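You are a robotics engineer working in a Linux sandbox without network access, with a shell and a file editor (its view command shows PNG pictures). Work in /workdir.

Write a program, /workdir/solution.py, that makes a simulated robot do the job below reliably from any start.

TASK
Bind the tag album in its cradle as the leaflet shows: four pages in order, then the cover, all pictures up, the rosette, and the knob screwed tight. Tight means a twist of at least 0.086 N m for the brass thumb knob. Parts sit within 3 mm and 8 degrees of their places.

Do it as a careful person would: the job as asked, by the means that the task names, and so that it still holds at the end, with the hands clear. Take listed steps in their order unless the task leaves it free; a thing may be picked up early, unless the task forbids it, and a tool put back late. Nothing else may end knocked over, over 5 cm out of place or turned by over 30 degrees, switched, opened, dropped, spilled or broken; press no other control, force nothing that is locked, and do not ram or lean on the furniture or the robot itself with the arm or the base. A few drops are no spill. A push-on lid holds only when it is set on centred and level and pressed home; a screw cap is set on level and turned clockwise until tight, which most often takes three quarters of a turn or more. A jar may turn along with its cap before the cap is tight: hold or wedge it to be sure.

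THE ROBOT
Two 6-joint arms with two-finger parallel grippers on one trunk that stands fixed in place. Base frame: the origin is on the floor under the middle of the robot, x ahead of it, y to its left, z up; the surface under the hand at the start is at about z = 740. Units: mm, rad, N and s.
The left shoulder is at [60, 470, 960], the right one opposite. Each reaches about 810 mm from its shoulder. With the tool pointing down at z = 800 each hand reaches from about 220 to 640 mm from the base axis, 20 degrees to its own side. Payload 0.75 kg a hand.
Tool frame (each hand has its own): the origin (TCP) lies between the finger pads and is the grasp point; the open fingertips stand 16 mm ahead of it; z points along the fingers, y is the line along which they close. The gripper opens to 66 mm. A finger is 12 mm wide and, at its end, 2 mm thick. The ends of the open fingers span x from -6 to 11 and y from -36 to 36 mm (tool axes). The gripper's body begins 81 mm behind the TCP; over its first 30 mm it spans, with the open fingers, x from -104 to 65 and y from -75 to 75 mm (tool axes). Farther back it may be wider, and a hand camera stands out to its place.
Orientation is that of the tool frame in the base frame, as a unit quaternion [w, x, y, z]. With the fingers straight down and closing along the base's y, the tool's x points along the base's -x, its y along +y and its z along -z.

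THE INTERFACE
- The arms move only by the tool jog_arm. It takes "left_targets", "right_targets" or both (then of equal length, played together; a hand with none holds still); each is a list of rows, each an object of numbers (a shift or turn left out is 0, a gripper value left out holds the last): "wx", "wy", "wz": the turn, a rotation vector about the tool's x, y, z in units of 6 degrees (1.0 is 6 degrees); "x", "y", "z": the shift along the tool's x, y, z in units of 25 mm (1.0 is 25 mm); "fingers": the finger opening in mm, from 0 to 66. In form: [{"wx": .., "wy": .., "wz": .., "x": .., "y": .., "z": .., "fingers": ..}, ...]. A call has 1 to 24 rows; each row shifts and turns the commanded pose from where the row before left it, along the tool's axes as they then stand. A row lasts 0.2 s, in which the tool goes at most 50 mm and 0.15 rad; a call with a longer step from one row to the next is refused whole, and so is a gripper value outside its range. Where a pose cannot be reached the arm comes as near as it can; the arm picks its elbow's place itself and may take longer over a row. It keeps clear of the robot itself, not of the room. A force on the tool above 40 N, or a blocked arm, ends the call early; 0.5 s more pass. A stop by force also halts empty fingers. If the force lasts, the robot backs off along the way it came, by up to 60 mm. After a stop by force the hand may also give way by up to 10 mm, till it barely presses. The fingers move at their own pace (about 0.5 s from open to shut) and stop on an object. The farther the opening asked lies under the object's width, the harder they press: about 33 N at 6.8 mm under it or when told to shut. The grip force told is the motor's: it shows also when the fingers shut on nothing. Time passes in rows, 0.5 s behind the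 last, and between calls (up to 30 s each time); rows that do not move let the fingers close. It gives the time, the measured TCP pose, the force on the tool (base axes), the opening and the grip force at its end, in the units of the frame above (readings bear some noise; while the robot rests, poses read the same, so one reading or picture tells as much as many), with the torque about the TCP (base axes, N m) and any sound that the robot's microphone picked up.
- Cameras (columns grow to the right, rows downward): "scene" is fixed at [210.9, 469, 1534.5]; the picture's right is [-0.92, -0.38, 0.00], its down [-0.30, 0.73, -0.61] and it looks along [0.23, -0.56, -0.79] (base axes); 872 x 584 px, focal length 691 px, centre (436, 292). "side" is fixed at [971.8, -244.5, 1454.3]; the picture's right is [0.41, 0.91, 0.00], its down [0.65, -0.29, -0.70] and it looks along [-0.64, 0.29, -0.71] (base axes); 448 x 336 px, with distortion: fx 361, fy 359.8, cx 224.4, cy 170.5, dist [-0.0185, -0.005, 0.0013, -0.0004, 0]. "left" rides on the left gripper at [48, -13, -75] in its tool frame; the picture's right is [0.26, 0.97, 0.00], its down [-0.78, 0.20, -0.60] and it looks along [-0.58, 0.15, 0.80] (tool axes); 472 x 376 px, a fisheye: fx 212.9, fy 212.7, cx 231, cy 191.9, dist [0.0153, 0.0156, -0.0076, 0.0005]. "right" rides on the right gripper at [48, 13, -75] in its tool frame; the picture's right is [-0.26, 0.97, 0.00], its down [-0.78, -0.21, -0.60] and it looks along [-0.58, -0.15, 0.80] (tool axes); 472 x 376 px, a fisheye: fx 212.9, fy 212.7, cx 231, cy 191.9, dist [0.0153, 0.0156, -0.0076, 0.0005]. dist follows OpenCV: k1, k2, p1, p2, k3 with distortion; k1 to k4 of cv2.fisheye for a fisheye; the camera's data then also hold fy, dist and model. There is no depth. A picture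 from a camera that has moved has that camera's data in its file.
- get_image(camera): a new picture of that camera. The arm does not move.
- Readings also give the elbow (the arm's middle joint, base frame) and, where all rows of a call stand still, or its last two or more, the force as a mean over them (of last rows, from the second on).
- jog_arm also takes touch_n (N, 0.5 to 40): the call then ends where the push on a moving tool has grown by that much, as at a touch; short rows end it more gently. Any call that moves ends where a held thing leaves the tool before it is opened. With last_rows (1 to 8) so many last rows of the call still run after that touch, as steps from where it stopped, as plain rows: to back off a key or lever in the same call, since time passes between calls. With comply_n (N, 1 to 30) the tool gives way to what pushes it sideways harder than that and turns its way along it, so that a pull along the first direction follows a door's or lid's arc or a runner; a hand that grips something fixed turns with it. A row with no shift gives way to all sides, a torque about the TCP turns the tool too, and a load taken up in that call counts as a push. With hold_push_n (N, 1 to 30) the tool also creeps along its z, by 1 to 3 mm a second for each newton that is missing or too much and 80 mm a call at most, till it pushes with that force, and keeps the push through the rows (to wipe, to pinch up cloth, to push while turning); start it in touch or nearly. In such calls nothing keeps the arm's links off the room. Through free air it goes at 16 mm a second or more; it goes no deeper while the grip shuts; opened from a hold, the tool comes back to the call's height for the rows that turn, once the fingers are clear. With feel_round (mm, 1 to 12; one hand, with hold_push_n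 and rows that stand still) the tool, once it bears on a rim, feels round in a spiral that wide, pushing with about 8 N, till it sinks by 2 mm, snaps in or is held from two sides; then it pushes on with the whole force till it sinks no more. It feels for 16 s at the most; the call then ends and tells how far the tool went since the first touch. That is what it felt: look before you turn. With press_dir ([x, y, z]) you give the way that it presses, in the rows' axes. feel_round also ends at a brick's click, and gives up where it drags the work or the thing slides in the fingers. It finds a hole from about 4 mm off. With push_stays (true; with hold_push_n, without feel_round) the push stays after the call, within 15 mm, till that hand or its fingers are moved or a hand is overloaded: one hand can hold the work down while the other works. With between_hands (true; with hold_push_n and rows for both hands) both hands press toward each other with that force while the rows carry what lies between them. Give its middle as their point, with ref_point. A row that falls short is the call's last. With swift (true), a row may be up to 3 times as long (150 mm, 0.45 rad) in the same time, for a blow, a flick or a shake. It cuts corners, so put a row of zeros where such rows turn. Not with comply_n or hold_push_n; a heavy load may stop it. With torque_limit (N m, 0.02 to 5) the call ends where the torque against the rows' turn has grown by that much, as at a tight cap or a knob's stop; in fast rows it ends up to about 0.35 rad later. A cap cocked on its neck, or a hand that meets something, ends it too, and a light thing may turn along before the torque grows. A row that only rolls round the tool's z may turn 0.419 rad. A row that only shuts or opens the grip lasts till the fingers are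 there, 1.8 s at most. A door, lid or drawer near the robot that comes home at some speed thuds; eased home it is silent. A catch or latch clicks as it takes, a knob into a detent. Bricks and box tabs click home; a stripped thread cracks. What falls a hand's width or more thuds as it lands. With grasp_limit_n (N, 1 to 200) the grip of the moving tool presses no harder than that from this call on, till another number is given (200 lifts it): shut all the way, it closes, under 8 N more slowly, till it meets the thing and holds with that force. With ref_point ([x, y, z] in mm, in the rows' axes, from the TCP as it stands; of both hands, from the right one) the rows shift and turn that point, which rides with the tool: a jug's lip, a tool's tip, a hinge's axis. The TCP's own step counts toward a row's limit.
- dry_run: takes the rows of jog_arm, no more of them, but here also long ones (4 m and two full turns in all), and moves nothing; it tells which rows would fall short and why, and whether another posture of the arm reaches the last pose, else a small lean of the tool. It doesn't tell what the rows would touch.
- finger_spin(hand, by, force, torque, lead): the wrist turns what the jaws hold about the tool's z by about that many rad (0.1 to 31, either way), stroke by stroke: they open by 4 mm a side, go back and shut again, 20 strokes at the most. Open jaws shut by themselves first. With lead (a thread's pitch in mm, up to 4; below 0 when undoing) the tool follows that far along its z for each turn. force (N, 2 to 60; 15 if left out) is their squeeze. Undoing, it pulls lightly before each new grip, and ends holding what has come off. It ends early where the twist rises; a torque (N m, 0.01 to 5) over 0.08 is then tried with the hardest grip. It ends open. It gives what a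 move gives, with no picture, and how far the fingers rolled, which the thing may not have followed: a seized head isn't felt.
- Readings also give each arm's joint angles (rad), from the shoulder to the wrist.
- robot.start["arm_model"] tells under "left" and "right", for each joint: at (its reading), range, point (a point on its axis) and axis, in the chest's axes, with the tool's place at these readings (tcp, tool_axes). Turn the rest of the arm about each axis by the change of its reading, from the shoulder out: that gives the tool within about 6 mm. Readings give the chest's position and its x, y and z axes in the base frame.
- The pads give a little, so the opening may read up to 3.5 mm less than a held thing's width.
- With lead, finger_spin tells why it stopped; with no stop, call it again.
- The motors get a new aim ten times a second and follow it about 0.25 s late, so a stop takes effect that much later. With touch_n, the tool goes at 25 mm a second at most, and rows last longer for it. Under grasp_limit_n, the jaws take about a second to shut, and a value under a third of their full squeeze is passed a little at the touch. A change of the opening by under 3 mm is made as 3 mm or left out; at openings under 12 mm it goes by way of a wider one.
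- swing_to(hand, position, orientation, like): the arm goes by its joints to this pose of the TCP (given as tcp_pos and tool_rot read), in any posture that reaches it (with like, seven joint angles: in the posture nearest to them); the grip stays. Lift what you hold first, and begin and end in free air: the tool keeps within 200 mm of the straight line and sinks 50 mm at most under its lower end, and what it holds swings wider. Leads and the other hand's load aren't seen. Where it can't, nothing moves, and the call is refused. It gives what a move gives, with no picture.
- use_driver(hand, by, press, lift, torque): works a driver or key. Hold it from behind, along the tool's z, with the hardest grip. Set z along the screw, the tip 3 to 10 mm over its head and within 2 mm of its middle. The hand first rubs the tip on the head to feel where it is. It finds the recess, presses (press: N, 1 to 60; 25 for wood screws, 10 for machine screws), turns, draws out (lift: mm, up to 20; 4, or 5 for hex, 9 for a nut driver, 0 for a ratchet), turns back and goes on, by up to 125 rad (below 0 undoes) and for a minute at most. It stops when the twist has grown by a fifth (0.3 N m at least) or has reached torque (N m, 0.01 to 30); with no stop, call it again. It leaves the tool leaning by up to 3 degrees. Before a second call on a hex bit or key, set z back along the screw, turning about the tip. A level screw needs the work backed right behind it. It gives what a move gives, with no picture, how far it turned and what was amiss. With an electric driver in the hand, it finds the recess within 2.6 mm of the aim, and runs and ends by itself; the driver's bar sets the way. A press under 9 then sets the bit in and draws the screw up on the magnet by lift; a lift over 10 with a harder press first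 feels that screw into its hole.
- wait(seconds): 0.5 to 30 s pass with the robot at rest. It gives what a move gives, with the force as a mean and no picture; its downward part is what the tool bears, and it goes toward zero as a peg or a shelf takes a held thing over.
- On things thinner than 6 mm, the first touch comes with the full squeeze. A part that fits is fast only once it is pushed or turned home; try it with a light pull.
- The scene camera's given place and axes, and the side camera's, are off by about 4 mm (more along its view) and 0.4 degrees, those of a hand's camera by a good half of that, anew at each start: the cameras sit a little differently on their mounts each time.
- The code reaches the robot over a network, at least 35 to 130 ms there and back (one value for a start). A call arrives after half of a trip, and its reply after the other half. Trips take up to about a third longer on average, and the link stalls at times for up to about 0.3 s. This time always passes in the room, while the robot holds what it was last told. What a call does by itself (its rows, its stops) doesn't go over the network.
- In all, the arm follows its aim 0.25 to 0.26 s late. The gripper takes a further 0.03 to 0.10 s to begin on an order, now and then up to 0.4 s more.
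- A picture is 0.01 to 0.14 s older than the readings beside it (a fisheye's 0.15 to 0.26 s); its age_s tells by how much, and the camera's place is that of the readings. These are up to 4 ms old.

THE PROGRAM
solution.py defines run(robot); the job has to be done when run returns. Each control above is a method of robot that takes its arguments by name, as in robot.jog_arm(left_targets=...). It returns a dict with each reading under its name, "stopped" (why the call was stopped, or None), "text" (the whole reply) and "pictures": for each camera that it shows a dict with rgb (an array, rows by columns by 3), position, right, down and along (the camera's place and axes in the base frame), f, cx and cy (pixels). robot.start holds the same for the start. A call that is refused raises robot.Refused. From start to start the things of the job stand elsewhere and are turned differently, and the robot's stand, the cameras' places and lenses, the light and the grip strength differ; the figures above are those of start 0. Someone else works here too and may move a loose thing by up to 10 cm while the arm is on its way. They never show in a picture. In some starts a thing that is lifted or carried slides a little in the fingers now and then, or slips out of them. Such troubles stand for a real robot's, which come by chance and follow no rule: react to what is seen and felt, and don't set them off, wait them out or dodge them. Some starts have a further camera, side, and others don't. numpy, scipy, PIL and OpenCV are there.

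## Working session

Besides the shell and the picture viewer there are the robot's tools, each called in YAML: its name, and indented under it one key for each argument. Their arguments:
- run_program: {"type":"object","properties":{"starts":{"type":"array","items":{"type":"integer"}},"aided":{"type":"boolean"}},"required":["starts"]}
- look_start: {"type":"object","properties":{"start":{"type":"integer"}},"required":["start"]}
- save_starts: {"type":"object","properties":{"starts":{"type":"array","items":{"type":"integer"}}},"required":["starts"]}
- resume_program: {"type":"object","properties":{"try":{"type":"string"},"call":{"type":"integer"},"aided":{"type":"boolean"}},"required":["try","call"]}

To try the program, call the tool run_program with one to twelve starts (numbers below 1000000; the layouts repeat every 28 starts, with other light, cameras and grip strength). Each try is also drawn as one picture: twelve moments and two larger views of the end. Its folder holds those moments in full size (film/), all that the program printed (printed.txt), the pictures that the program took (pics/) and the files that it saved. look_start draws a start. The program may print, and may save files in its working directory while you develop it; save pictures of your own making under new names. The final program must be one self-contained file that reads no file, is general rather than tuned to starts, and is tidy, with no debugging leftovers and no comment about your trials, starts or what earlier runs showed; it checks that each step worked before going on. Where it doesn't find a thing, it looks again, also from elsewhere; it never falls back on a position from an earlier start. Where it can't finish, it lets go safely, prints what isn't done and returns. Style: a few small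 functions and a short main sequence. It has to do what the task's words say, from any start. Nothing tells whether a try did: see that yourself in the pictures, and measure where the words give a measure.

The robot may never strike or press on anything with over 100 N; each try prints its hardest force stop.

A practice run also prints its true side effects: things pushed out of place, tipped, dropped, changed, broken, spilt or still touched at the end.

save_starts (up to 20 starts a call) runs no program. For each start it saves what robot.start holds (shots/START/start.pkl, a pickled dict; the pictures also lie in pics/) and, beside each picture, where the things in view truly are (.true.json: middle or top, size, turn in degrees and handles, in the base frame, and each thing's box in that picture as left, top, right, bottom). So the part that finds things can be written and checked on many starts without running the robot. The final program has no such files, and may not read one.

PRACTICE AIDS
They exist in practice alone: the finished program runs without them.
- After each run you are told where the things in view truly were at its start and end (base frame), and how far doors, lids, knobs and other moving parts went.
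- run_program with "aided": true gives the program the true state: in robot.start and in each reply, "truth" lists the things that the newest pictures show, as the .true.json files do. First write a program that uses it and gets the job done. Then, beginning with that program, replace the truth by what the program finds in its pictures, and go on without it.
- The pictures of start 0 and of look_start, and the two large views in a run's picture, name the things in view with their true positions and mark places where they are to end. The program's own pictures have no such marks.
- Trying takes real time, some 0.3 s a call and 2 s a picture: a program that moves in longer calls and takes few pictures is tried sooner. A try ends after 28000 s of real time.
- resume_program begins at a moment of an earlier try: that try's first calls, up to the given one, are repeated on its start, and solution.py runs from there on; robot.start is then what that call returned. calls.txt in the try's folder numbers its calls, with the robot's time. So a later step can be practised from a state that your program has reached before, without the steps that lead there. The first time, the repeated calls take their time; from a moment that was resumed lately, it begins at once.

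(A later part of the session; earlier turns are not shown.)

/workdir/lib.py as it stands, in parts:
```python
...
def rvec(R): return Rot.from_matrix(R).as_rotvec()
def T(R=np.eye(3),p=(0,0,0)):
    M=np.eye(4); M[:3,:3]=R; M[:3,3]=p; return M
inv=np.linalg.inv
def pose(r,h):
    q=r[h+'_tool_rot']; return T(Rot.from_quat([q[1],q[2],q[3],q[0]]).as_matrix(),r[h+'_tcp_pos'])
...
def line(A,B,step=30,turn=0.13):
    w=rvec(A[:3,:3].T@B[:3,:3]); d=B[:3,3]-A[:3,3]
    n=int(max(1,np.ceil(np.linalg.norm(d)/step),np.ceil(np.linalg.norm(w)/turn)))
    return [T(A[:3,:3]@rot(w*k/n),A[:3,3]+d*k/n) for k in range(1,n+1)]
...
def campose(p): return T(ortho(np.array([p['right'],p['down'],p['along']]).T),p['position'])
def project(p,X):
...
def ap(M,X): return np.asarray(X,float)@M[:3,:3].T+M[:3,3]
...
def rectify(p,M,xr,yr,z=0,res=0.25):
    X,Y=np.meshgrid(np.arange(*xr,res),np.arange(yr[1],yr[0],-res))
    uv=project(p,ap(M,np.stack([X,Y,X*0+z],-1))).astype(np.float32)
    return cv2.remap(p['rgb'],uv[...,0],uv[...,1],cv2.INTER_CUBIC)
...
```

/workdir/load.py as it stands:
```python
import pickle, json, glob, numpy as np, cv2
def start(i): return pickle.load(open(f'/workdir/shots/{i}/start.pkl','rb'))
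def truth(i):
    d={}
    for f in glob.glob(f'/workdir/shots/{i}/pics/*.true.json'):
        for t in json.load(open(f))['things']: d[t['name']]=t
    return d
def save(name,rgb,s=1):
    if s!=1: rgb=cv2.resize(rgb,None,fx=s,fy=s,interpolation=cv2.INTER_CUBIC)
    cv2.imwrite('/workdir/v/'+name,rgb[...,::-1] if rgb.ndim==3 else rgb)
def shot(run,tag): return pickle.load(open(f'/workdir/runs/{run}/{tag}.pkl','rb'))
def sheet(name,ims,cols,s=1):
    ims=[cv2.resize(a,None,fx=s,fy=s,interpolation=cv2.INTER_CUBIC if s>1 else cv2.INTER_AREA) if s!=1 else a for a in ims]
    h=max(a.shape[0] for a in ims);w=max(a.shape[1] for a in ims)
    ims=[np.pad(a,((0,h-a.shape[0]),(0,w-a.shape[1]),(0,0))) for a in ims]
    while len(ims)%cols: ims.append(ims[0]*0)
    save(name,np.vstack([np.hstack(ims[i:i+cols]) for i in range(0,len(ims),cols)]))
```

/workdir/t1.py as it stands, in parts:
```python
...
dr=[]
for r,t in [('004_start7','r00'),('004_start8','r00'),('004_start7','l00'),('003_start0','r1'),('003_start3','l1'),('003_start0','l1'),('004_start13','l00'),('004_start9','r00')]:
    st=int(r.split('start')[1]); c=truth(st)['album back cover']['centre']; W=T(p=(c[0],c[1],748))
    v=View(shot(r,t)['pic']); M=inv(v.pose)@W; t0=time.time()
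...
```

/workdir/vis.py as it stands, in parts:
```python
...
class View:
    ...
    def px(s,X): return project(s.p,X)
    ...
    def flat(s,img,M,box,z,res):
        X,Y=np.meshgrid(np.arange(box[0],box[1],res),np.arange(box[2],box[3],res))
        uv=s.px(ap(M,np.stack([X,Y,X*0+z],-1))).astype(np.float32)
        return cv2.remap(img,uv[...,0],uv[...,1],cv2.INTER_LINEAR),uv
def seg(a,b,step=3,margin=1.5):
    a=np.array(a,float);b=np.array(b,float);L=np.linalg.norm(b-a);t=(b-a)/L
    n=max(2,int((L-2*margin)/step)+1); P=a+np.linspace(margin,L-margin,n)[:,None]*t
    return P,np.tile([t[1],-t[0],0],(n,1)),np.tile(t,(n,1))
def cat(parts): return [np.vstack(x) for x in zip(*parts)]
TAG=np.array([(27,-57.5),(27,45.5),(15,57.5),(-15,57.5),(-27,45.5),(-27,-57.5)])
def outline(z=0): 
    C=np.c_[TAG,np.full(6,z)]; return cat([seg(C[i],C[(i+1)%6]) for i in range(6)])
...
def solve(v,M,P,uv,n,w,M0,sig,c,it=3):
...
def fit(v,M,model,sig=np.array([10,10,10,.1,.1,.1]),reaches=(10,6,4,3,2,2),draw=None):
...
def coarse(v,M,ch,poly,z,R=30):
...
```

View /workdir/v/a.png

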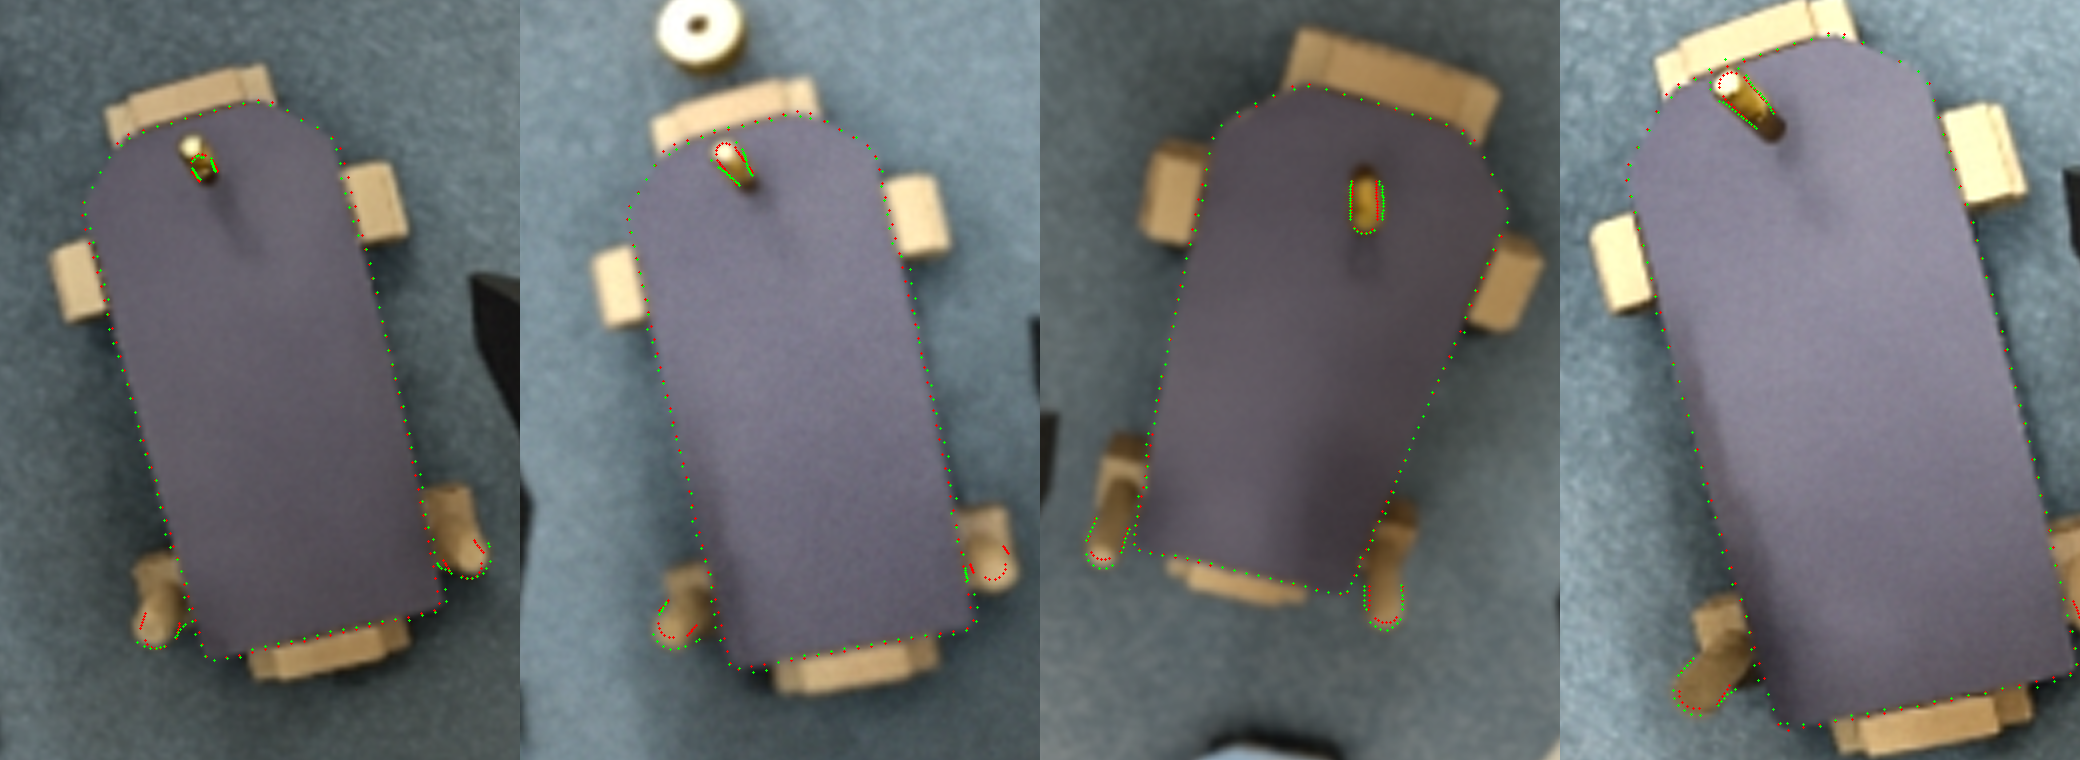

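```bash
cd /workdir; cat >> vis.py <<'E'
def flip(e): return e[0],-e[1],e[2]
BOARD=np.array([(120,-350,0),(120,350,0),(-180,350,0),(-180,-350,0.)])
RIM=flip(cat([seg(BOARD[i],BOARD[(i+1)%4],8,6) for i in range(4)]))
def board(eye): return [(RIM,'warm',.08,.5)]
def cradle2(eye): return board(eye)+[(outline(15),'purple',.04,1)]
RES=.6; BOX=(-170,110,-150,230)
def texture(v,M):
    lum,uv=v.flat(v.rgb.astype(np.float32).mean(2),M,BOX,0,RES)
    g=lambda ch:cv2.remap(v.ch[ch],uv[...,0],uv[...,1],cv2.INTER_LINEAR,borderValue=9)
    w=cv2.GaussianBlur(g('warm'),(0,0),1.5);p=cv2.GaussianBlur(g('purple'),(0,0),1.5)
    ok=(w<-.08)&(p<.06)&(lum>25)
    w0=np.median(w[ok]);p0=np.median(p[ok])
    ok&=(w<w0+.13)&(np.abs(p-p0)<.1)
    ok=cv2.erode(ok.astype(np.uint8),np.ones((9,9))).astype(np.float32)
    sm=lambda s:cv2.GaussianBlur(lum*ok,(0,0),s)/(cv2.GaussianBlur(ok,(0,0),s)+1e-6)
    lo=sm(3.5)
    return np.clip((sm(1)-lo)/(lo+10),-.1,.1)*ok,ok
def tiles(v,M,ref,reach=8,n=36):
    tex,ok=texture(v,M); rt,rok=ref; out=[]
    both=cv2.blur(ok*rok,(n,n))
    for y in range(reach,tex.shape[0]-n-reach,n*2//3):
        for x in range(reach,tex.shape[1]-n-reach,n*2//3):
            if both[y+n//2,x+n//2]<.7: continue
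            sc=cv2.matchTemplate(rt[y-reach:y+n+reach,x-reach:x+n+reach],tex[y:y+n,x:x+n],cv2.TM_CCOEFF_NORMED)
            _,mx,_,(i,j)=cv2.minMaxLoc(sc)
            if 0<i<2*reach and 0<j<2*reach:
                sub=lambda a,b,c:.5*(a-c)/min(a-2*b+c,-1e-9)
                out.append((x+n/2-.5,y+n/2-.5,i-reach+sub(*sc[j,i-1:i+2]),j-reach+sub(*sc[j-1:j+2,i]),mx))
    o=np.array(out); A=np.c_[o[:,:2]*RES+[BOX[0],BOX[2]],o[:,0]*0]
    return A+np.c_[o[:,2:4]*RES,o[:,0]*0],v.px(ap(M,A)),o[:,4]
def track(v,M,ref,sig=np.array([10,10,10,.1,.1,.1])):
    M0=M
    for reach,cs in ((10,(4,2,1)),(3,(1,.5))):
        P,uv,sc=tiles(v,M,ref,reach); k=sc>.3; P,uv=P[k],uv[k]; n=np.repeat(np.eye(2),len(P),0)
        for c in cs: M,r=solve(v,M,np.vstack([P,P]),np.vstack([uv,uv]),n,np.tile(sc[k]**2*10,2),M0,sig,c)
    r=np.hypot(*r.reshape(2,-1))
    return M,(r<.7).sum(),len(sc),np.median(sc),np.median(r)
E
cat > t2.py <<'E'
from vis import *
from load import *
import sys
def anchor(r,t):
    st=int(r.split('start')[1]); c=truth(st)['album back cover']['centre']; W=T(p=(c[0],c[1],748))
    v=View(shot(r,t)['pic']); M=inv(v.pose)@W
    M=coarse(v,M,'purple',TAG,15); M,q,e=fit(v,M,cradle2,reaches=(25,15,10,6,4,3,2,2)); return v,M,W,q,e
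if __name__=='__main__':
  ims=[]
  for r,h in [('004_start7','r'),('004_start7','l'),('004_start8','r'),('004_start13','l')]:
    v0,M0,W,q,e=anchor(r,h+'00'); ref=texture(v0,M0); ims.append(np.repeat(np.uint8(ref[0]*1270+128)[::-1,:,None],3,2))
    hand={'r':'right','l':'left'}[h]; G0=pose(shot(r,h+'00')['last'],hand); tip=ap(inv(v0.pose)@G0,[0,0,16])
    print(r,h,q,e)
    for t in ['09','18','27','j0p','j0m','j1p','j1m','j2p','j2m','j3p','j3m','j4p','j4m','j5p','j5m']:
        v,Mf,_,q,e=anchor(r,h+t); Mk=inv(v.pose)@v0.pose@M0; t0=time.time()
        M,n,tot,sc,res=track(v,Mk,ref)
        print(f'{t:4s} {n:3d}/{tot} ncc {sc:.2f} res {res:.2f} | vo-kin tip',ap(inv(M),tip)-ap(inv(Mk),tip),'deg',np.degrees(rvec(inv(M)[:3,:3]@Mk[:3,:3])),'| fit-vo',ap(inv(Mf),tip)-ap(inv(M),tip),np.degrees(rvec(inv(Mf)[:3,:3]@M[:3,:3])))
  print(time.time()-t0)
  sheet('a.png',ims,4)
E
python3 t2.py
```

```text
004_start7 r 0.4463276836158192 0.5539038192892474
09   172/173 ncc 0.93 res 0.07 | vo-kin tip [ 0.8  -0.2   0.45] deg [ 0.19 -0.22 -0.11] | fit-vo [-3.79  5.29 -3.52] [-3.59 -3.41  0.01]
18   190/190 ncc 0.93 res 0.06 | vo-kin tip [-1.63  0.4  -0.04] deg [0.15 0.37 0.06] | fit-vo [-1.47  1.06 -0.66] [-0.63 -1.2  -0.43]
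27   168/168 ncc 0.94 res 0.05 | vo-kin tip [-1.76  0.11 -0.  ] deg [ 0.16  0.22 -0.03] | fit-vo [ 0.09 -0.05  0.46] [ 0.01 -0.09 -0.05]
j0p  185/185 ncc 0.94 res 0.06 | vo-kin tip [-1.15  0.34 -0.23] deg [ 0.   -0.03  0.08] | fit-vo [-3.34  3.75 -1.54] [-2.68 -2.92 -0.09]
j0m  181/182 ncc 0.93 res 0.06 | vo-kin tip [ 4.26 -4.12 -0.35] deg [-0.04 -0.08 -0.58] | fit-vo [ 0.14  0.02 -0.35] [-0.05  0.09 -0.  ]
j1p  180/180 ncc 0.94 res 0.05 | vo-kin tip [-0.6  -0.34 -0.14] deg [ 0.03  0.   -0.03] | fit-vo [-2.77  2.8  -0.63] [-2.05 -2.4  -0.05]
j1m  190/191 ncc 0.94 res 0.05 | vo-kin tip [-0.09 -0.33 -0.25] deg [-0.12 -0.02  0.01] | fit-vo [ 0.01 -0.19  0.45] [ 0.07 -0.12 -0.04]
j2p  187/188 ncc 0.94 res 0.05 | vo-kin tip [-1.07 -1.44 -1.52] deg [-0.28  0.15 -0.03] | fit-vo [ 0.02 -0.26 -0.01] [ 0.14 -0.   -0.15]
j2m  183/184 ncc 0.93 res 0.06 | vo-kin tip [2.17 2.5  3.9 ] deg [ 0.39 -0.37  0.02] | fit-vo [-1.7   0.89 -0.3 ] [-0.55 -1.23 -0.49]
j3p  188/188 ncc 0.93 res 0.06 | vo-kin tip [-1.53  2.53  1.07] deg [ 0.78  0.69 -0.47] | fit-vo [-4.27  4.26 -1.15] [-2.67 -3.04 -0.07]
j3m  185/187 ncc 0.94 res 0.06 | vo-kin tip [ 2.05 -2.5  -1.09] deg [-0.78 -0.84  0.55] | fit-vo [ 0.23  0.15 -0.42] [-0.08  0.14  0.08]
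j4p  188/189 ncc 0.94 res 0.06 | vo-kin tip [-3.63 -1.9  -1.02] deg [-0.56  0.84  0.48] | fit-vo [ 0.32  0.12 -0.39] [-0.07  0.18  0.08]
j4m  184/184 ncc 0.93 res 0.05 | vo-kin tip [4.25 1.97 1.59] deg [ 0.71 -1.06 -0.5 ] | fit-vo [-1.78  0.96 -0.29] [-0.62 -1.31 -0.5 ]
j5p  189/189 ncc 0.93 res 0.06 | vo-kin tip [0.32 0.44 0.08] deg [ 0.19  0.41 -1.03] | fit-vo [-1.19  0.48  0.07] [-0.32 -0.94 -0.4 ]
j5m  187/187 ncc 0.94 res 0.06 | vo-kin tip [-0.02 -0.69 -0.36] deg [-0.25 -0.41  0.82] | fit-vo [0.05 0.03 0.04] [-0.02  0.01  0.  ]
004_start7 l 0.5706214689265536 0.5093494121589336
09    94/94 ncc 0.88 res 0.08 | vo-kin tip [0.53 0.82 0.14] deg [ 0.01 -0.04  0.05] | fit-vo [-0.01  0.11  0.15] [-0.01  0.09 -0.01]
18   110/111 ncc 0.92 res 0.07 | vo-kin tip [-0.71 -0.39 -0.07] deg [-0.   -0.01 -0.05] | fit-vo [ 0.2  -0.05 -0.13] [-0.02  0.13  0.12]
27    82/83 ncc 0.91 res 0.07 | vo-kin tip [-0.67 -0.54  0.2 ] deg [-0.15  0.12  0.01] | fit-vo [-1.5  -0.41 -0.96] [-0.2  -0.96 -0.19]
j0p   98/99 ncc 0.93 res 0.07 | vo-kin tip [-1.1  -0.67 -0.85] deg [-0.03 -0.04 -0.07] | fit-vo [-0.07 -0.02 -0.37] [-0.04  0.01  0.01]
j0m   86/87 ncc 0.94 res 0.06 | vo-kin tip [3.47 2.38 0.91] deg [-0.05 -0.03  0.4 ] | fit-vo [-0.08 -0.07 -0.51] [-0.1 -0.1  0. ]
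j1p   91/92 ncc 0.94 res 0.06 | vo-kin tip [ 0.47 -0.55 -0.42] deg [-0.16 -0.17  0.02] | fit-vo [-0.31 -0.19 -0.95] [-0.13 -0.35 -0.06]
j1m  112/113 ncc 0.94 res 0.06 | vo-kin tip [ 0.05 -0.01 -0.91] deg [-0.1  -0.07  0.05] | fit-vo [-0.04 -0.05 -0.45] [-0.05 -0.11 -0.01]
j2p  104/105 ncc 0.94 res 0.06 | vo-kin tip [-1.86  2.32 -3.93] deg [0.46 0.38 0.01] | fit-vo [-0.13 -0.02 -0.55] [-0.08 -0.17 -0.02]
j2m  112/112 ncc 0.94 res 0.06 | vo-kin tip [ 0.92 -1.06  2.12] deg [-0.28 -0.17  0.01] | fit-vo [-0.48 -0.09 -0.86] [-0.12 -0.42 -0.12]
j3p  108/108 ncc 0.93 res 0.06 | vo-kin tip [-1.89 -1.47  0.42] deg [-0.5   0.48  0.1 ] | fit-vo [ 0.06 -0.1  -0.73] [-0.07 -0.08  0.03]
j3m  114/114 ncc 0.94 res 0.06 | vo-kin tip [ 1.28  2.07 -0.21] deg [ 0.38 -0.49 -0.09] | fit-vo [-0.37 -0.1  -0.39] [-0.04 -0.22 -0.05]
j4p  111/112 ncc 0.94 res 0.06 | vo-kin tip [-2.75  3.07  0.39] deg [ 0.7   0.65 -0.16] | fit-vo [ 0.12 -0.11  0.  ] [ 0.06  0.05 -0.  ]
j4m  108/108 ncc 0.93 res 0.06 | vo-kin tip [ 1.75 -1.95  0.81] deg [-0.56 -0.48  0.08] | fit-vo [-0.08 -0.06 -0.4 ] [-0.04 -0.13 -0.01]
j5p  109/110 ncc 0.94 res 0.06 | vo-kin tip [-0.26  0.06 -0.31] deg [0.06 0.23 0.91] | fit-vo [-0.45 -0.04 -0.87] [-0.18 -0.41 -0.11]
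j5m  110/110 ncc 0.94 res 0.06 | vo-kin tip [-0.29  0.28 -0.11] deg [ 0.08 -0.04 -0.54] | fit-vo [-0.04  0.05 -0.42] [-0.06 -0.07  0.01]
004_start8 r 0.3192090395480226 0.6274140871562506
09   144/174 ncc 0.82 res 0.39 | vo-kin tip [ 1.46 -0.17 -1.25] deg [ 0.   -0.11 -0.16] | fit-vo [-2.04  4.01 -2.23] [-2.99 -2.03  0.41]
18   188/194 ncc 0.83 res 0.19 | vo-kin tip [-1.33  0.1  -0.87] deg [-0.14  0.28  0.06] | fit-vo [-1.42  2.07 -1.71] [-1.01 -1.2  -0.16]
27   171/191 ncc 0.83 res 0.26 | vo-kin tip [-0.12 -0.88  1.3 ] deg [ 0.11  0.18 -0.03] | fit-vo [ 2.57 -2.96 -0.81] [ 1.98  1.9  -0.47]
j0p  189/197 ncc 0.83 res 0.15 | vo-kin tip [-0.55  1.   -0.42] deg [0.14 0.22 0.09] | fit-vo [-2.6   2.45 -0.81] [-1.66 -2.13 -0.16]
j0m  192/195 ncc 0.83 res 0.13 | vo-kin tip [ 1.76 -1.5  -0.28] deg [ 0.22  0.25 -0.23] | fit-vo [-1.77  1.69  0.28] [-1.18 -1.32  0.25]
j1p  189/195 ncc 0.85 res 0.13 | vo-kin tip [ 0.76 -0.73 -0.32] deg [ 0.16  0.23 -0.05] | fit-vo [-2.4   2.1  -0.38] [-1.44 -2.04  0.06]
j1m  197/203 ncc 0.84 res 0.13 | vo-kin tip [ 0.35 -0.16 -0.22] deg [ 0.07  0.07 -0.03] | fit-vo [-0.98  1.45 -0.02] [-0.83 -0.72  0.26]
j2p  189/197 ncc 0.85 res 0.14 | vo-kin tip [ 0.5  -0.48 -0.47] deg [ 0.09  0.2  -0.12] | fit-vo [-1.12  1.39  0.17] [-0.93 -1.04  0.22]
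j2m  202/204 ncc 0.83 res 0.15 | vo-kin tip [2.02 1.23 2.29] deg [ 0.31 -0.32 -0.03] | fit-vo [-1.34  1.11  0.  ] [-0.79 -1.09 -0.02]
j3p  198/200 ncc 0.83 res 0.14 | vo-kin tip [-0.51  1.56  0.69] deg [ 0.5   0.41 -0.27] | fit-vo [-2.91  2.46 -0.84] [-1.44 -2.13 -0.15]
j3m  202/203 ncc 0.85 res 0.12 | vo-kin tip [ 0.72 -0.76 -0.91] deg [-0.09 -0.02 -0.01] | fit-vo [-0.51  0.77  0.02] [-0.46 -0.43  0.12]
j4p  193/199 ncc 0.83 res 0.14 | vo-kin tip [-2.87 -1.42 -1.08] deg [-0.32  0.88  0.19] | fit-vo [-0.85  0.82 -0.24] [-0.41 -0.67  0.03]
j4m  203/204 ncc 0.84 res 0.14 | vo-kin tip [2.3 0.4 0.1] deg [ 0.29 -0.44 -0.24] | fit-vo [-1.41  1.9  -0.74] [-1.04 -1.03  0.09]
j5p  199/201 ncc 0.84 res 0.14 | vo-kin tip [ 0.04 -0.26 -0.36] deg [ 0.05  0.32 -0.48] | fit-vo [-1.23  1.11 -0.02] [-0.66 -0.86 -0.05]
j5m  201/205 ncc 0.84 res 0.14 | vo-kin tip [ 0.36  0.   -0.35] deg [ 0.09 -0.13  0.22] | fit-vo [-0.96  1.02 -0.03] [-0.54 -0.74 -0.06]
004_start13 l 0.5734463276836158 0.4457453663286903
09    60/65 ncc 0.83 res 0.11 | vo-kin tip [ 0.26 -4.92  2.22] deg [-0.65 -0.29 -0.26] | fit-vo [-0.44  0.08  0.12] [-0.05 -0.1  -0.11]
18   155/157 ncc 0.84 res 0.11 | vo-kin tip [-0.58 -1.5   0.66] deg [-0.14  0.02 -0.12] | fit-vo [-0.01 -0.03 -0.05] [-0.02  0.06  0.05]
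27   145/146 ncc 0.83 res 0.11 | vo-kin tip [-2.03  0.96 -1.19] deg [ 0.2   0.07 -0.04] | fit-vo [-0.43  0.06 -0.  ] [-0.04 -0.18 -0.08]
j0p  149/149 ncc 0.85 res 0.11 | vo-kin tip [-4.27 -3.35 -0.06] deg [-0.07  0.04 -0.48] | fit-vo [-0.14 -0.08 -0.26] [-0.02 -0.01 -0.01]
j0m  151/151 ncc 0.85 res 0.11 | vo-kin tip [-0.21  0.42 -0.48] deg [-0.07  0.06  0.03] | fit-vo [-0.09 -0.08 -0.25] [-0.02 -0.02 -0.09]
j1p  149/150 ncc 0.85 res 0.10 | vo-kin tip [-1.82 -1.21 -0.64] deg [-0.05  0.08 -0.21] | fit-vo [-0.26 -0.06 -0.18] [-0.03 -0.11 -0.11]
j1m  159/160 ncc 0.85 res 0.10 | vo-kin tip [-1.07 -0.53 -0.52] deg [-0.01  0.05 -0.1 ] | fit-vo [-0.24 -0.11 -0.04] [ 0.   -0.07 -0.03]
j2p  151/151 ncc 0.85 res 0.11 | vo-kin tip [-1.79 -0.07 -2.26] deg [ 0.15  0.21 -0.14] | fit-vo [-0.03 -0.05 -0.02] [-0.01  0.02 -0.06]
j2m  159/163 ncc 0.86 res 0.11 | vo-kin tip [-0.08 -1.66  2.76] deg [-0.22 -0.18 -0.09] | fit-vo [-0.24  0.1  -0.06] [-0.02 -0.03 -0.05]
j3p  158/158 ncc 0.86 res 0.11 | vo-kin tip [-2.21 -1.63 -0.42] deg [-0.28  0.31 -0.05] | fit-vo [-0.1  -0.01 -0.18] [-0.05 -0.04 -0.09]
j3m  154/155 ncc 0.86 res 0.11 | vo-kin tip [ 1.16  0.68 -0.26] deg [ 0.4  -0.55 -0.24] | fit-vo [-0.01 -0.11 -0.08] [-0.02 -0.01 -0.06]
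j4p  151/152 ncc 0.86 res 0.10 | vo-kin tip [-3.31  1.77 -0.58] deg [ 0.61  0.61 -0.15] | fit-vo [-0.07 -0.   -0.08] [-0.03 -0.01 -0.03]
j4m  156/159 ncc 0.85 res 0.13 | vo-kin tip [-0.66 -1.   -0.02] deg [-0.16 -0.07 -0.12] | fit-vo [-0.07 -0.04  0.  ] [-0.01 -0.   -0.09]
j5p  158/159 ncc 0.86 res 0.10 | vo-kin tip [-0.95 -0.57 -0.5 ] deg [-0.11  0.1   0.32] | fit-vo [-0.13 -0.1  -0.08] [ 0.01 -0.03 -0.01]
j5m  156/156 ncc 0.85 res 0.11 | vo-kin tip [-0.58 -0.65 -0.27] deg [ 0.01 -0.01 -0.53] | fit-vo [-0.29 -0.09  0.  ] [-0.03 -0.07 -0.06]
0.13949322700500488
```

View /workdir/v/a.png

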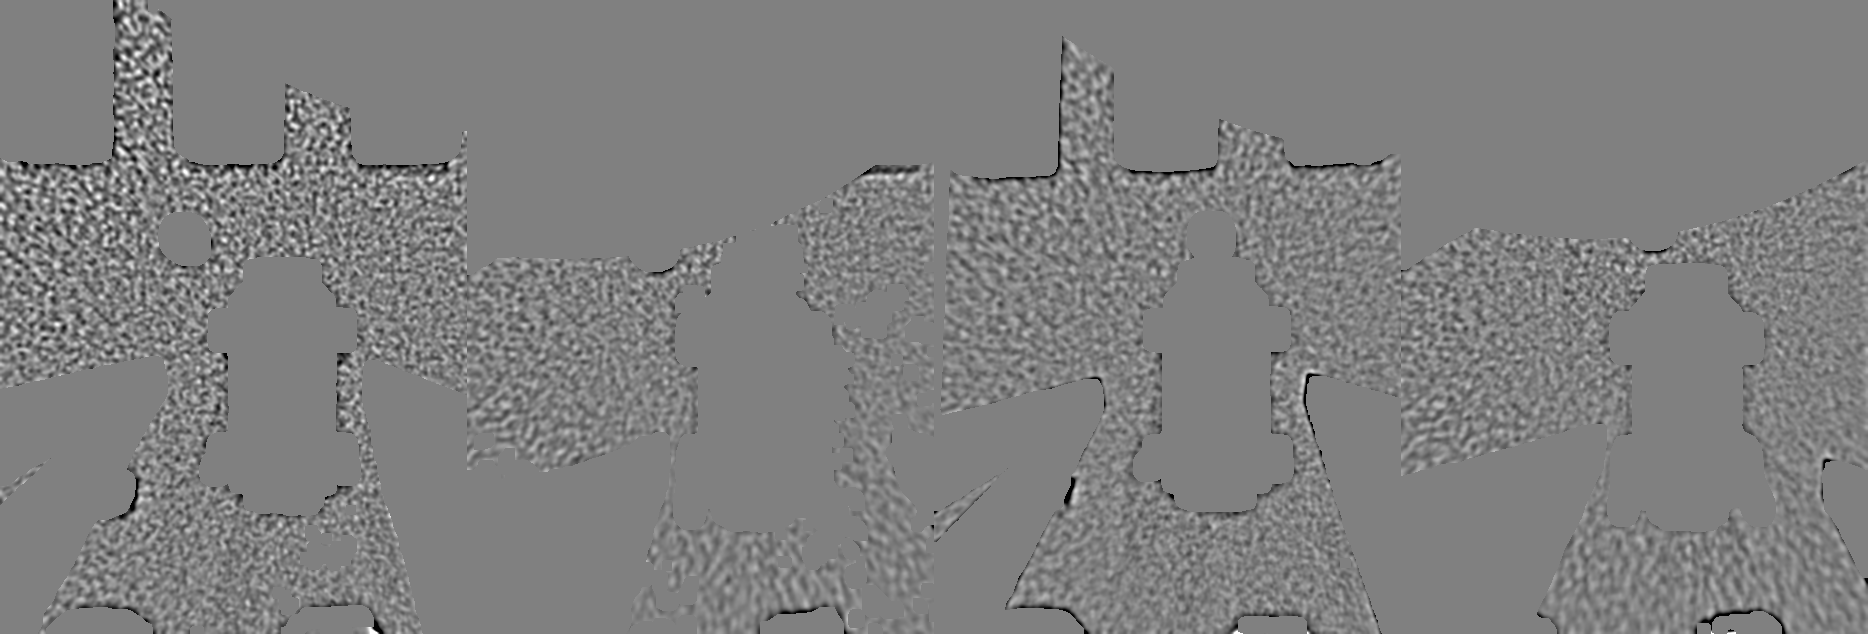

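```bash
cd /workdir; cat > t3.py <<'E'
from vis import *
from load import *
import json
def grid(im,half,res,step=2):
    im=im.copy()
    for x in range(-half+1,half):
        u=int((x+half)/res); L=14 if x%5==0 else 6
        cv2.line(im,(u,0),(u,L),(255,0,0));cv2.line(im,(0,u),(L,u),(255,0,0))
    return im
p=json.load(open('runs/002_start0/pics/061_right.json')); p['rgb']=cv2.imread('runs/002_start0/pics/061_right.png')[...,::-1].copy()
v=View(p); M=inv(v.pose)@T(p=(389,-205,760)); M=coarse(v,M,'bright',TAG,0); M,q,e=fit(v,M,lambda eye:[(outline(0),'bright',.1,1)]); print(q,e)
ims=[grid(rectify(p,M@T(p=(0,44.5,0)),(-15,15),(-15,15),0,1/16),15,1/16)]
d=shot('003_start0','l4')['pic']; ims.append(cv2.resize(d['rgb'][30:90,78:138],(480,480),interpolation=cv2.INTER_CUBIC))
d=shot('003_start0','l2')['pic']; ims.append(cv2.resize(d['rgb'][45:105,229:289],(480,480),interpolation=cv2.INTER_CUBIC))
d=shot('003_start0','l6')['pic']; ims.append(cv2.resize(d['rgb'][100:160,210:270],(480,480),interpolation=cv2.INTER_CUBIC))
d=shot('003_start0','r6')['pic']; ims.append(cv2.resize(d['rgb'][58:118,89:149],(480,480),interpolation=cv2.INTER_CUBIC))
d=shot('003_start0','r6')['pic']; ims.append(cv2.resize(d['rgb'][25:85,315:375],(480,480),interpolation=cv2.INTER_CUBIC))
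d=shot('003_start0','l6')['pic']; ims.append(cv2.resize(d['rgb'][155:215,320:380],(480,480),interpolation=cv2.INTER_CUBIC))
d=shot('003_start0','l2')['pic']; ims.append(cv2.resize(d['rgb'][0:60,90:150],(480,480),interpolation=cv2.INTER_CUBIC))
sheet('a.png',ims,4)
g=lambda a:np.uint8(255*(a/255.)**.5)
sheet('b.png',[g(shot('004_start7',t)['pic']['rgb'][110:230,140:330]) for t in ('rw66','rw45','rw22','rw0')],2,4)
E
python3 t3.py
```

```text
1.0 0.07508847228227593
```

View /workdir/v/a.png

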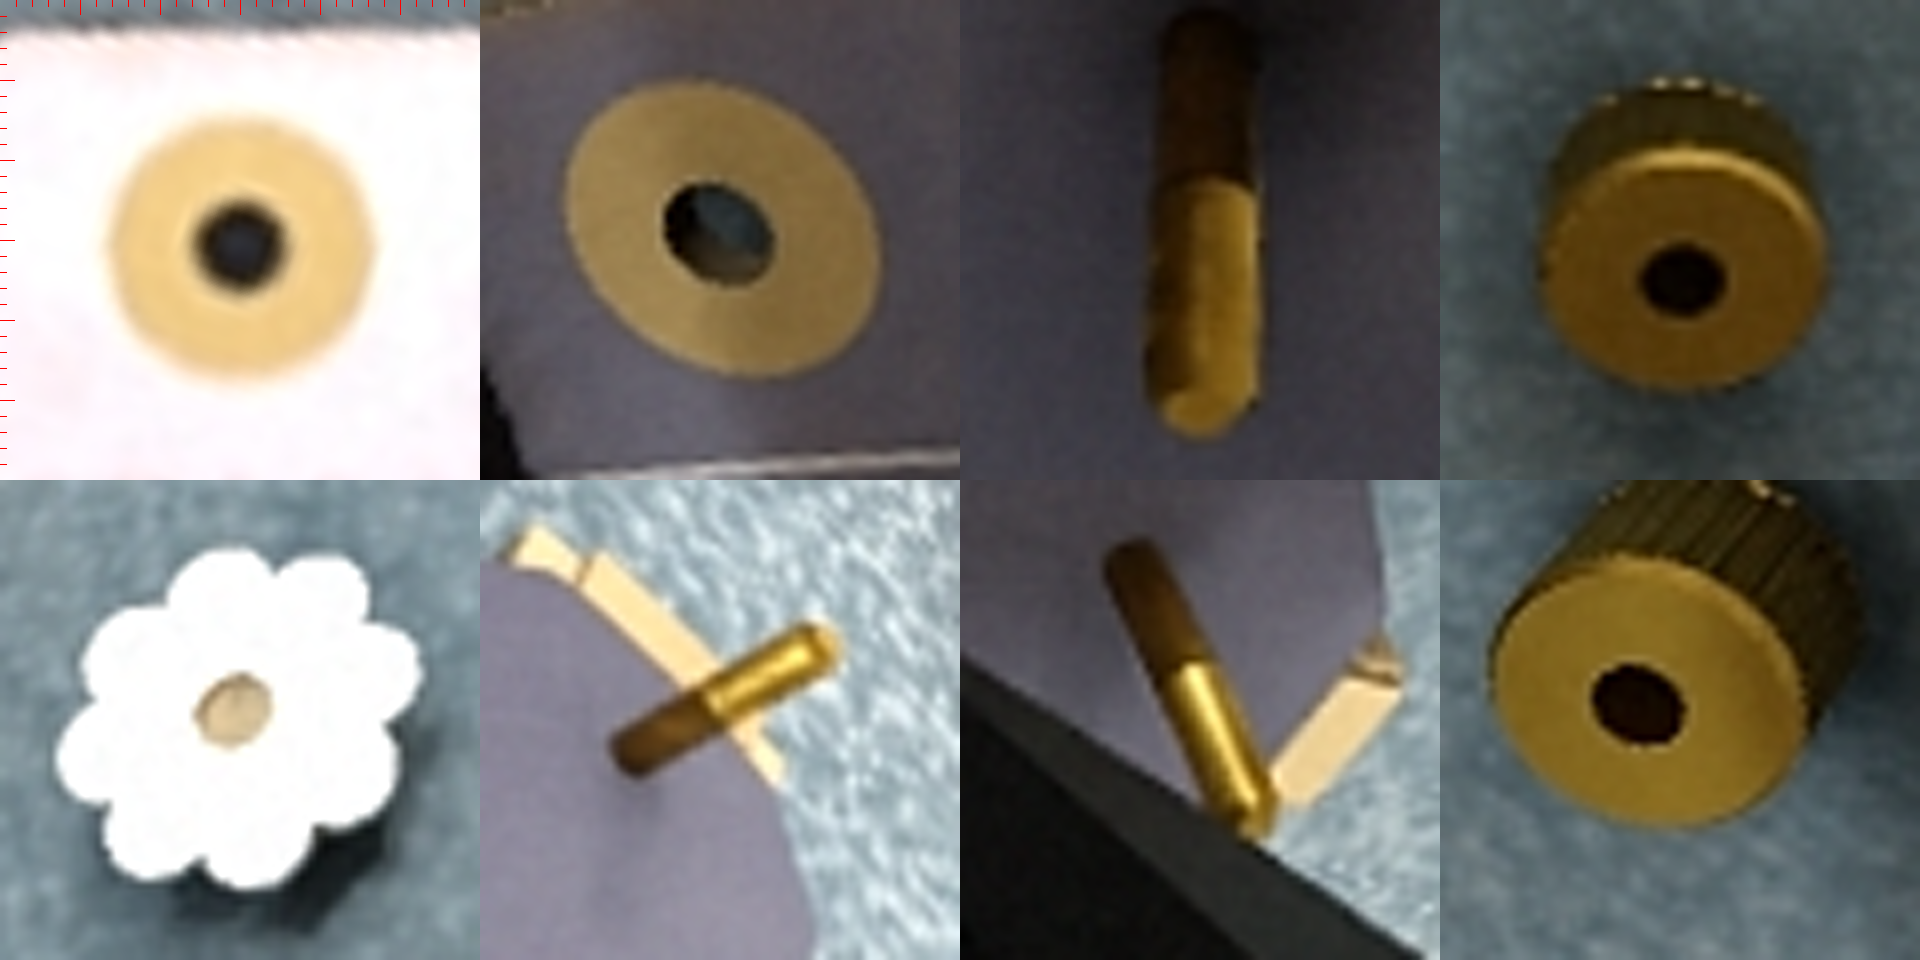

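View /workdir/v/b.png

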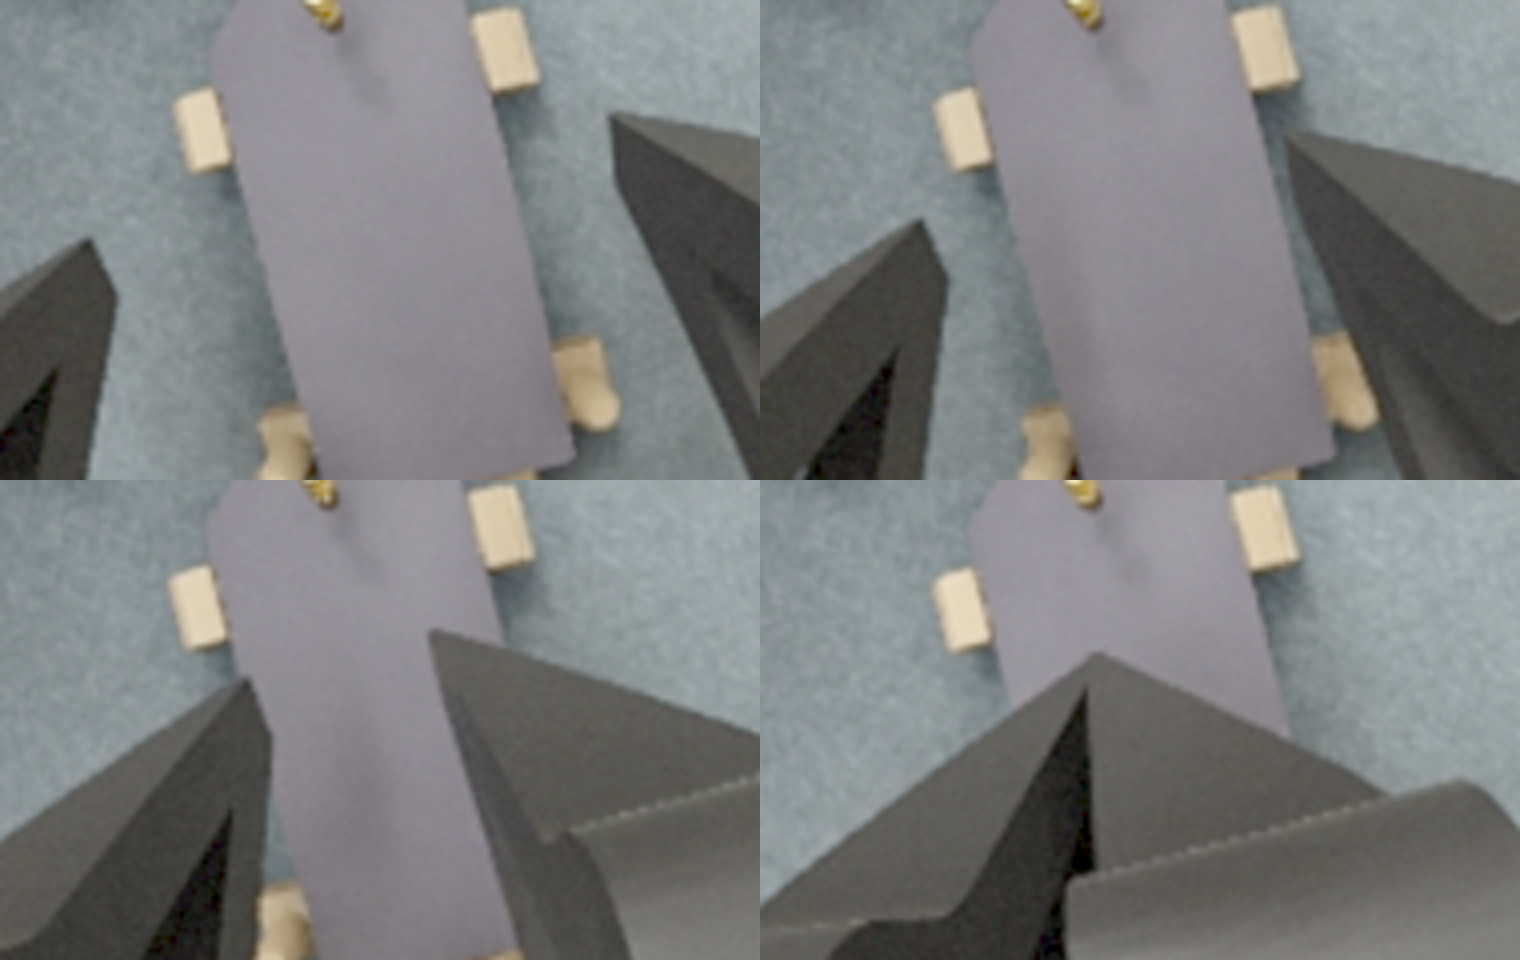

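```bash
cd /workdir; cat > t4.py <<'E'
from vis import *
from load import *
from scipy.optimize import least_squares
obs={'rw66':[(90,238),(118,296),(611,113),(616,185)],'rw45':[(162,218),(188,278),(526,130),(533,203)],'rw22':[(246,198),(272,257),(431,149),None]}
d={t:shot('004_start7',t) for t in obs}
C=inv(pose(d['rw66']['last'],'right'))@campose(d['rw66']['pic']); print(C)
def f(x):
    out=[]
    for t,o in obs.items():
        w=d[t]['last']['right_gripper_width']
        for k,(sg,c) in enumerate([(-1,0),(-1,1),(1,0),(1,1)]):
            if o[k] is None: continue
            X=np.array([x[c],x[4]+sg*(w/2+x[5+c]),x[2+c]])
            out.append(project(d[t]['pic'],ap(inv(C),X))-((np.array(o[k])+.5)/4-.5+[140,110]))
    return np.ravel(out)
print([d[t]['last']['right_gripper_width'] for t in obs])
s=least_squares(f,[5,-5,16,16,0,0,0]);print(s.x,s.fun)
ims=[]
for h in ('left','right'):
    a=np.median([start(i)['pictures'][h]['rgb'] for i in range(20)],0)
    Cs=np.array([inv(pose(start(i),h))@campose(start(i)['pictures'][h]) for i in range(20)]); print(h,Cs.mean(0).round(4).tolist(),Cs.std(0)[:3,3])
for i in (0,1,2,3,4,5):
    ims.append(start(i)['pictures']['left']['rgb'][110:210,130:330])
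sheet('a.png',ims,3,3)
E
python3 t4.py
```

```text
[[ -0.26  -0.78  -0.58  49.16]
 [  0.97  -0.21  -0.15  12.38]
 [  0.    -0.6    0.8  -74.9 ]
 [  0.     0.     0.     1.  ]]
[65.9, 45.0, 22.0]
[ 6.03 -2.45 18.02 15.97 -2.55  0.72 -0.17] [-0.08 -0.09 -0.11  0.16 -0.14 -0.02 -0.14 -0.4  -0.15  0.01  0.22  0.29 -0.01  0.1  -0.03 -0.56  0.02 -0.52  0.15  0.54  0.25  0.52]
left [[0.2562, -0.7756, -0.5768, 47.6867], [0.9666, 0.2054, 0.1531, -12.7077], [-0.0003, -0.5968, 0.8024, -76.0836], [0.0, 0.0, 0.0, 1.0]] [0.13 0.14 0.23]
right [[-0.256, -0.7758, -0.5768, 48.0069], [0.9667, -0.2051, -0.1532, 12.6609], [0.0006, -0.5968, 0.8024, -75.3542], [0.0, 0.0, 0.0, 1.0]] [0.77 0.74 0.23]
```

```bash
cd /workdir; cat > t4.py <<'E'
from vis import *
from load import *
from scipy.optimize import least_squares
obs={'rw66':[(90,238),(118,296),(611,113),(616,185)],'rw45':[(162,218),(188,278),(526,130),(533,203)],'rw22':[(246,198),(272,257),(431,149),None]}
ln={'rw66':[(0,298),(86,480),(760,132),(760,478)],'rw45':[(0,325),(161,480),(760,183),(655,480)],'rw22':[(0,362),(254,480),(760,257),(520,480)]}
d={t:shot('004_start7',t) for t in obs}
C=inv(pose(d['rw66']['last'],'right'))@campose(d['rw66']['pic'])
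U=lambda o:(np.array(o)+.5)/4-.5+[140,110]
def f(x):
    out=[]
    for t,o in obs.items():
        w=d[t]['last']['right_gripper_width']; pr=lambda X:project(d[t]['pic'],ap(inv(C),X))
        for k,(sg,c) in enumerate([(-1,0),(-1,1),(1,0),(1,1)]):
            X=np.array([x[c],x[3]+sg*w/2,x[2]])
            if o[k] is not None: out+=list(pr(X)-U(o[k]))
            L=pr(X+np.linspace(0,70,1400)[:,None]*[x[4+2*c],sg*x[5+2*c],-1]); i=np.argmin(np.linalg.norm(L[:-1]-U(ln[t][k]),axis=1)); tt=L[i+1]-L[i]; e=U(ln[t][k])-L[i]
            out.append((tt[0]*e[1]-tt[1]*e[0])/np.linalg.norm(tt))
    return np.array(out)
s=least_squares(f,[5,-5,16,0,.1,.4,-.2,0],diff_step=1e-3);print(s.x,s.fun)
x=s.x
def fingers(eye,w=66):
    parts=[]
    for sg in (1,-1):
        A=np.array([x[0]-1.8,sg*w/2,16]);B=np.array([x[1]-1.8,sg*w/2,16]); mid=(A+B)/2+[0,0,-8]+np.array([0,sg*1.,0])
        for a,b in ((A,B),(A,A+22*np.array([x[4],sg*x[5],-1])),(B,B+22*np.array([x[6],sg*x[7],-1]))):
            P,_,Tn=seg(a,b,1.2,1.2); n=np.cross(Tn,P-eye); n*=np.sign(((P-mid)*n).sum(1))[:,None]/np.linalg.norm(n,axis=1)[:,None]
            parts.append((P,-n,Tn))
    return [(cat(parts),'bright',.06,1)]
dr=[]
for h in ('left','right'):
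    out=[]
    for i in range(20):
        st=start(i); v=View(st['pictures'][h]); M0=inv(v.pose)@pose(st,h)
        M,q,e=fit(v,M0,fingers,sig=np.array([3,3,3,.002,.002,.002]),reaches=(14,10,6,4,3,2),draw=dr); D=inv(M0)@M; out.append(np.r_[D[:3,3],q,e])
    out=np.array(out); print(h); print(out.T); print(out.mean(0),out.std(0))
sheet('a.png',[a[200:560] for a in dr[:3]+dr[20:23]],3)
E
python3 t4.py
```

```text
[ 7.03 -2.42 15.87 -2.23  0.21  0.46 -0.33  0.1 ] [-0.21 -0.05 -1.17  0.09  0.16 -0.86 -0.06 -0.04 -1.6   0.87 -0.55 -0.27  0.15 -0.07 -0.79  0.44  0.28 -0.24 -0.43  0.19 -0.11  0.97 -0.72 -1.53  0.85 -0.73  0.26  0.41  0.53  0.14 -0.72  0.75  0.25
  1.47]
left
[[ 2.51  0.13  4.9   2.63  1.24  4.56  3.64  3.65  3.42  0.38  3.37  2.75  4.26 -1.55  0.79  0.37  1.97  4.15  2.25  4.36]
 [ 1.08  3.26  0.46 -0.91 -4.19 -1.14 -2.03  0.8  -1.97  0.38  2.6  -2.85  1.03 -1.08 -0.45  0.24 -1.15  0.62  0.87  0.14]
 [-1.44  4.43 -1.13  2.24  4.19  2.8  -5.02  0.87  1.07  6.15  2.9   1.77  1.17  0.46  2.86  2.79  3.13  1.99  2.92  1.73]
 [ 0.87  0.91  0.92  0.95  0.93  0.99  0.85  1.    0.88  1.    0.93  0.91  0.93  1.    0.87  0.93  0.93  0.93  0.93  0.92]
 [ 0.41  0.42  0.46  0.41  0.4   0.39  0.44  0.35  0.43  0.41  0.43  0.43  0.39  0.42  0.38  0.44  0.44  0.45  0.45  0.43]]
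[ 2.49 -0.22  1.79  0.93  0.42] [1.73 1.72 2.33 0.04 0.03]
right
[[ 7.78  6.62  3.92  3.31  2.39  1.33  6.45  0.01  1.76  3.31  4.18  7.58  2.15  3.44  1.25  0.83  1.79  3.63  1.61  2.53]
 [-0.51 -1.43 -2.03 -1.81 -1.4  -1.37  0.64 -1.19 -0.61  3.1  -1.29 -0.74 -0.    0.28 -0.51  0.55 -0.89  2.15 -3.15  1.86]
 [ 1.6  -0.1  -2.56  1.34  1.2   2.32 -0.12  1.67  1.07 -0.86  1.66 -0.22  1.08 -1.67  1.63  4.38 -0.96 -1.54  0.03  1.33]
 [ 0.93  0.93  0.88  0.93  0.92  0.91  0.94  0.93  1.    0.93  0.94  0.5   0.93  0.91  0.91  1.    0.93  0.87  0.95  0.95]
 [ 0.42  0.43  0.41  0.43  0.43  0.43  0.43  0.4   0.44  0.43  0.39  0.26  0.45  0.45  0.42  0.4   0.43  0.43  0.48  0.42]]
[ 3.29 -0.42  0.56  0.91  0.42] [2.19 1.48 1.58 0.1  0.04]
```

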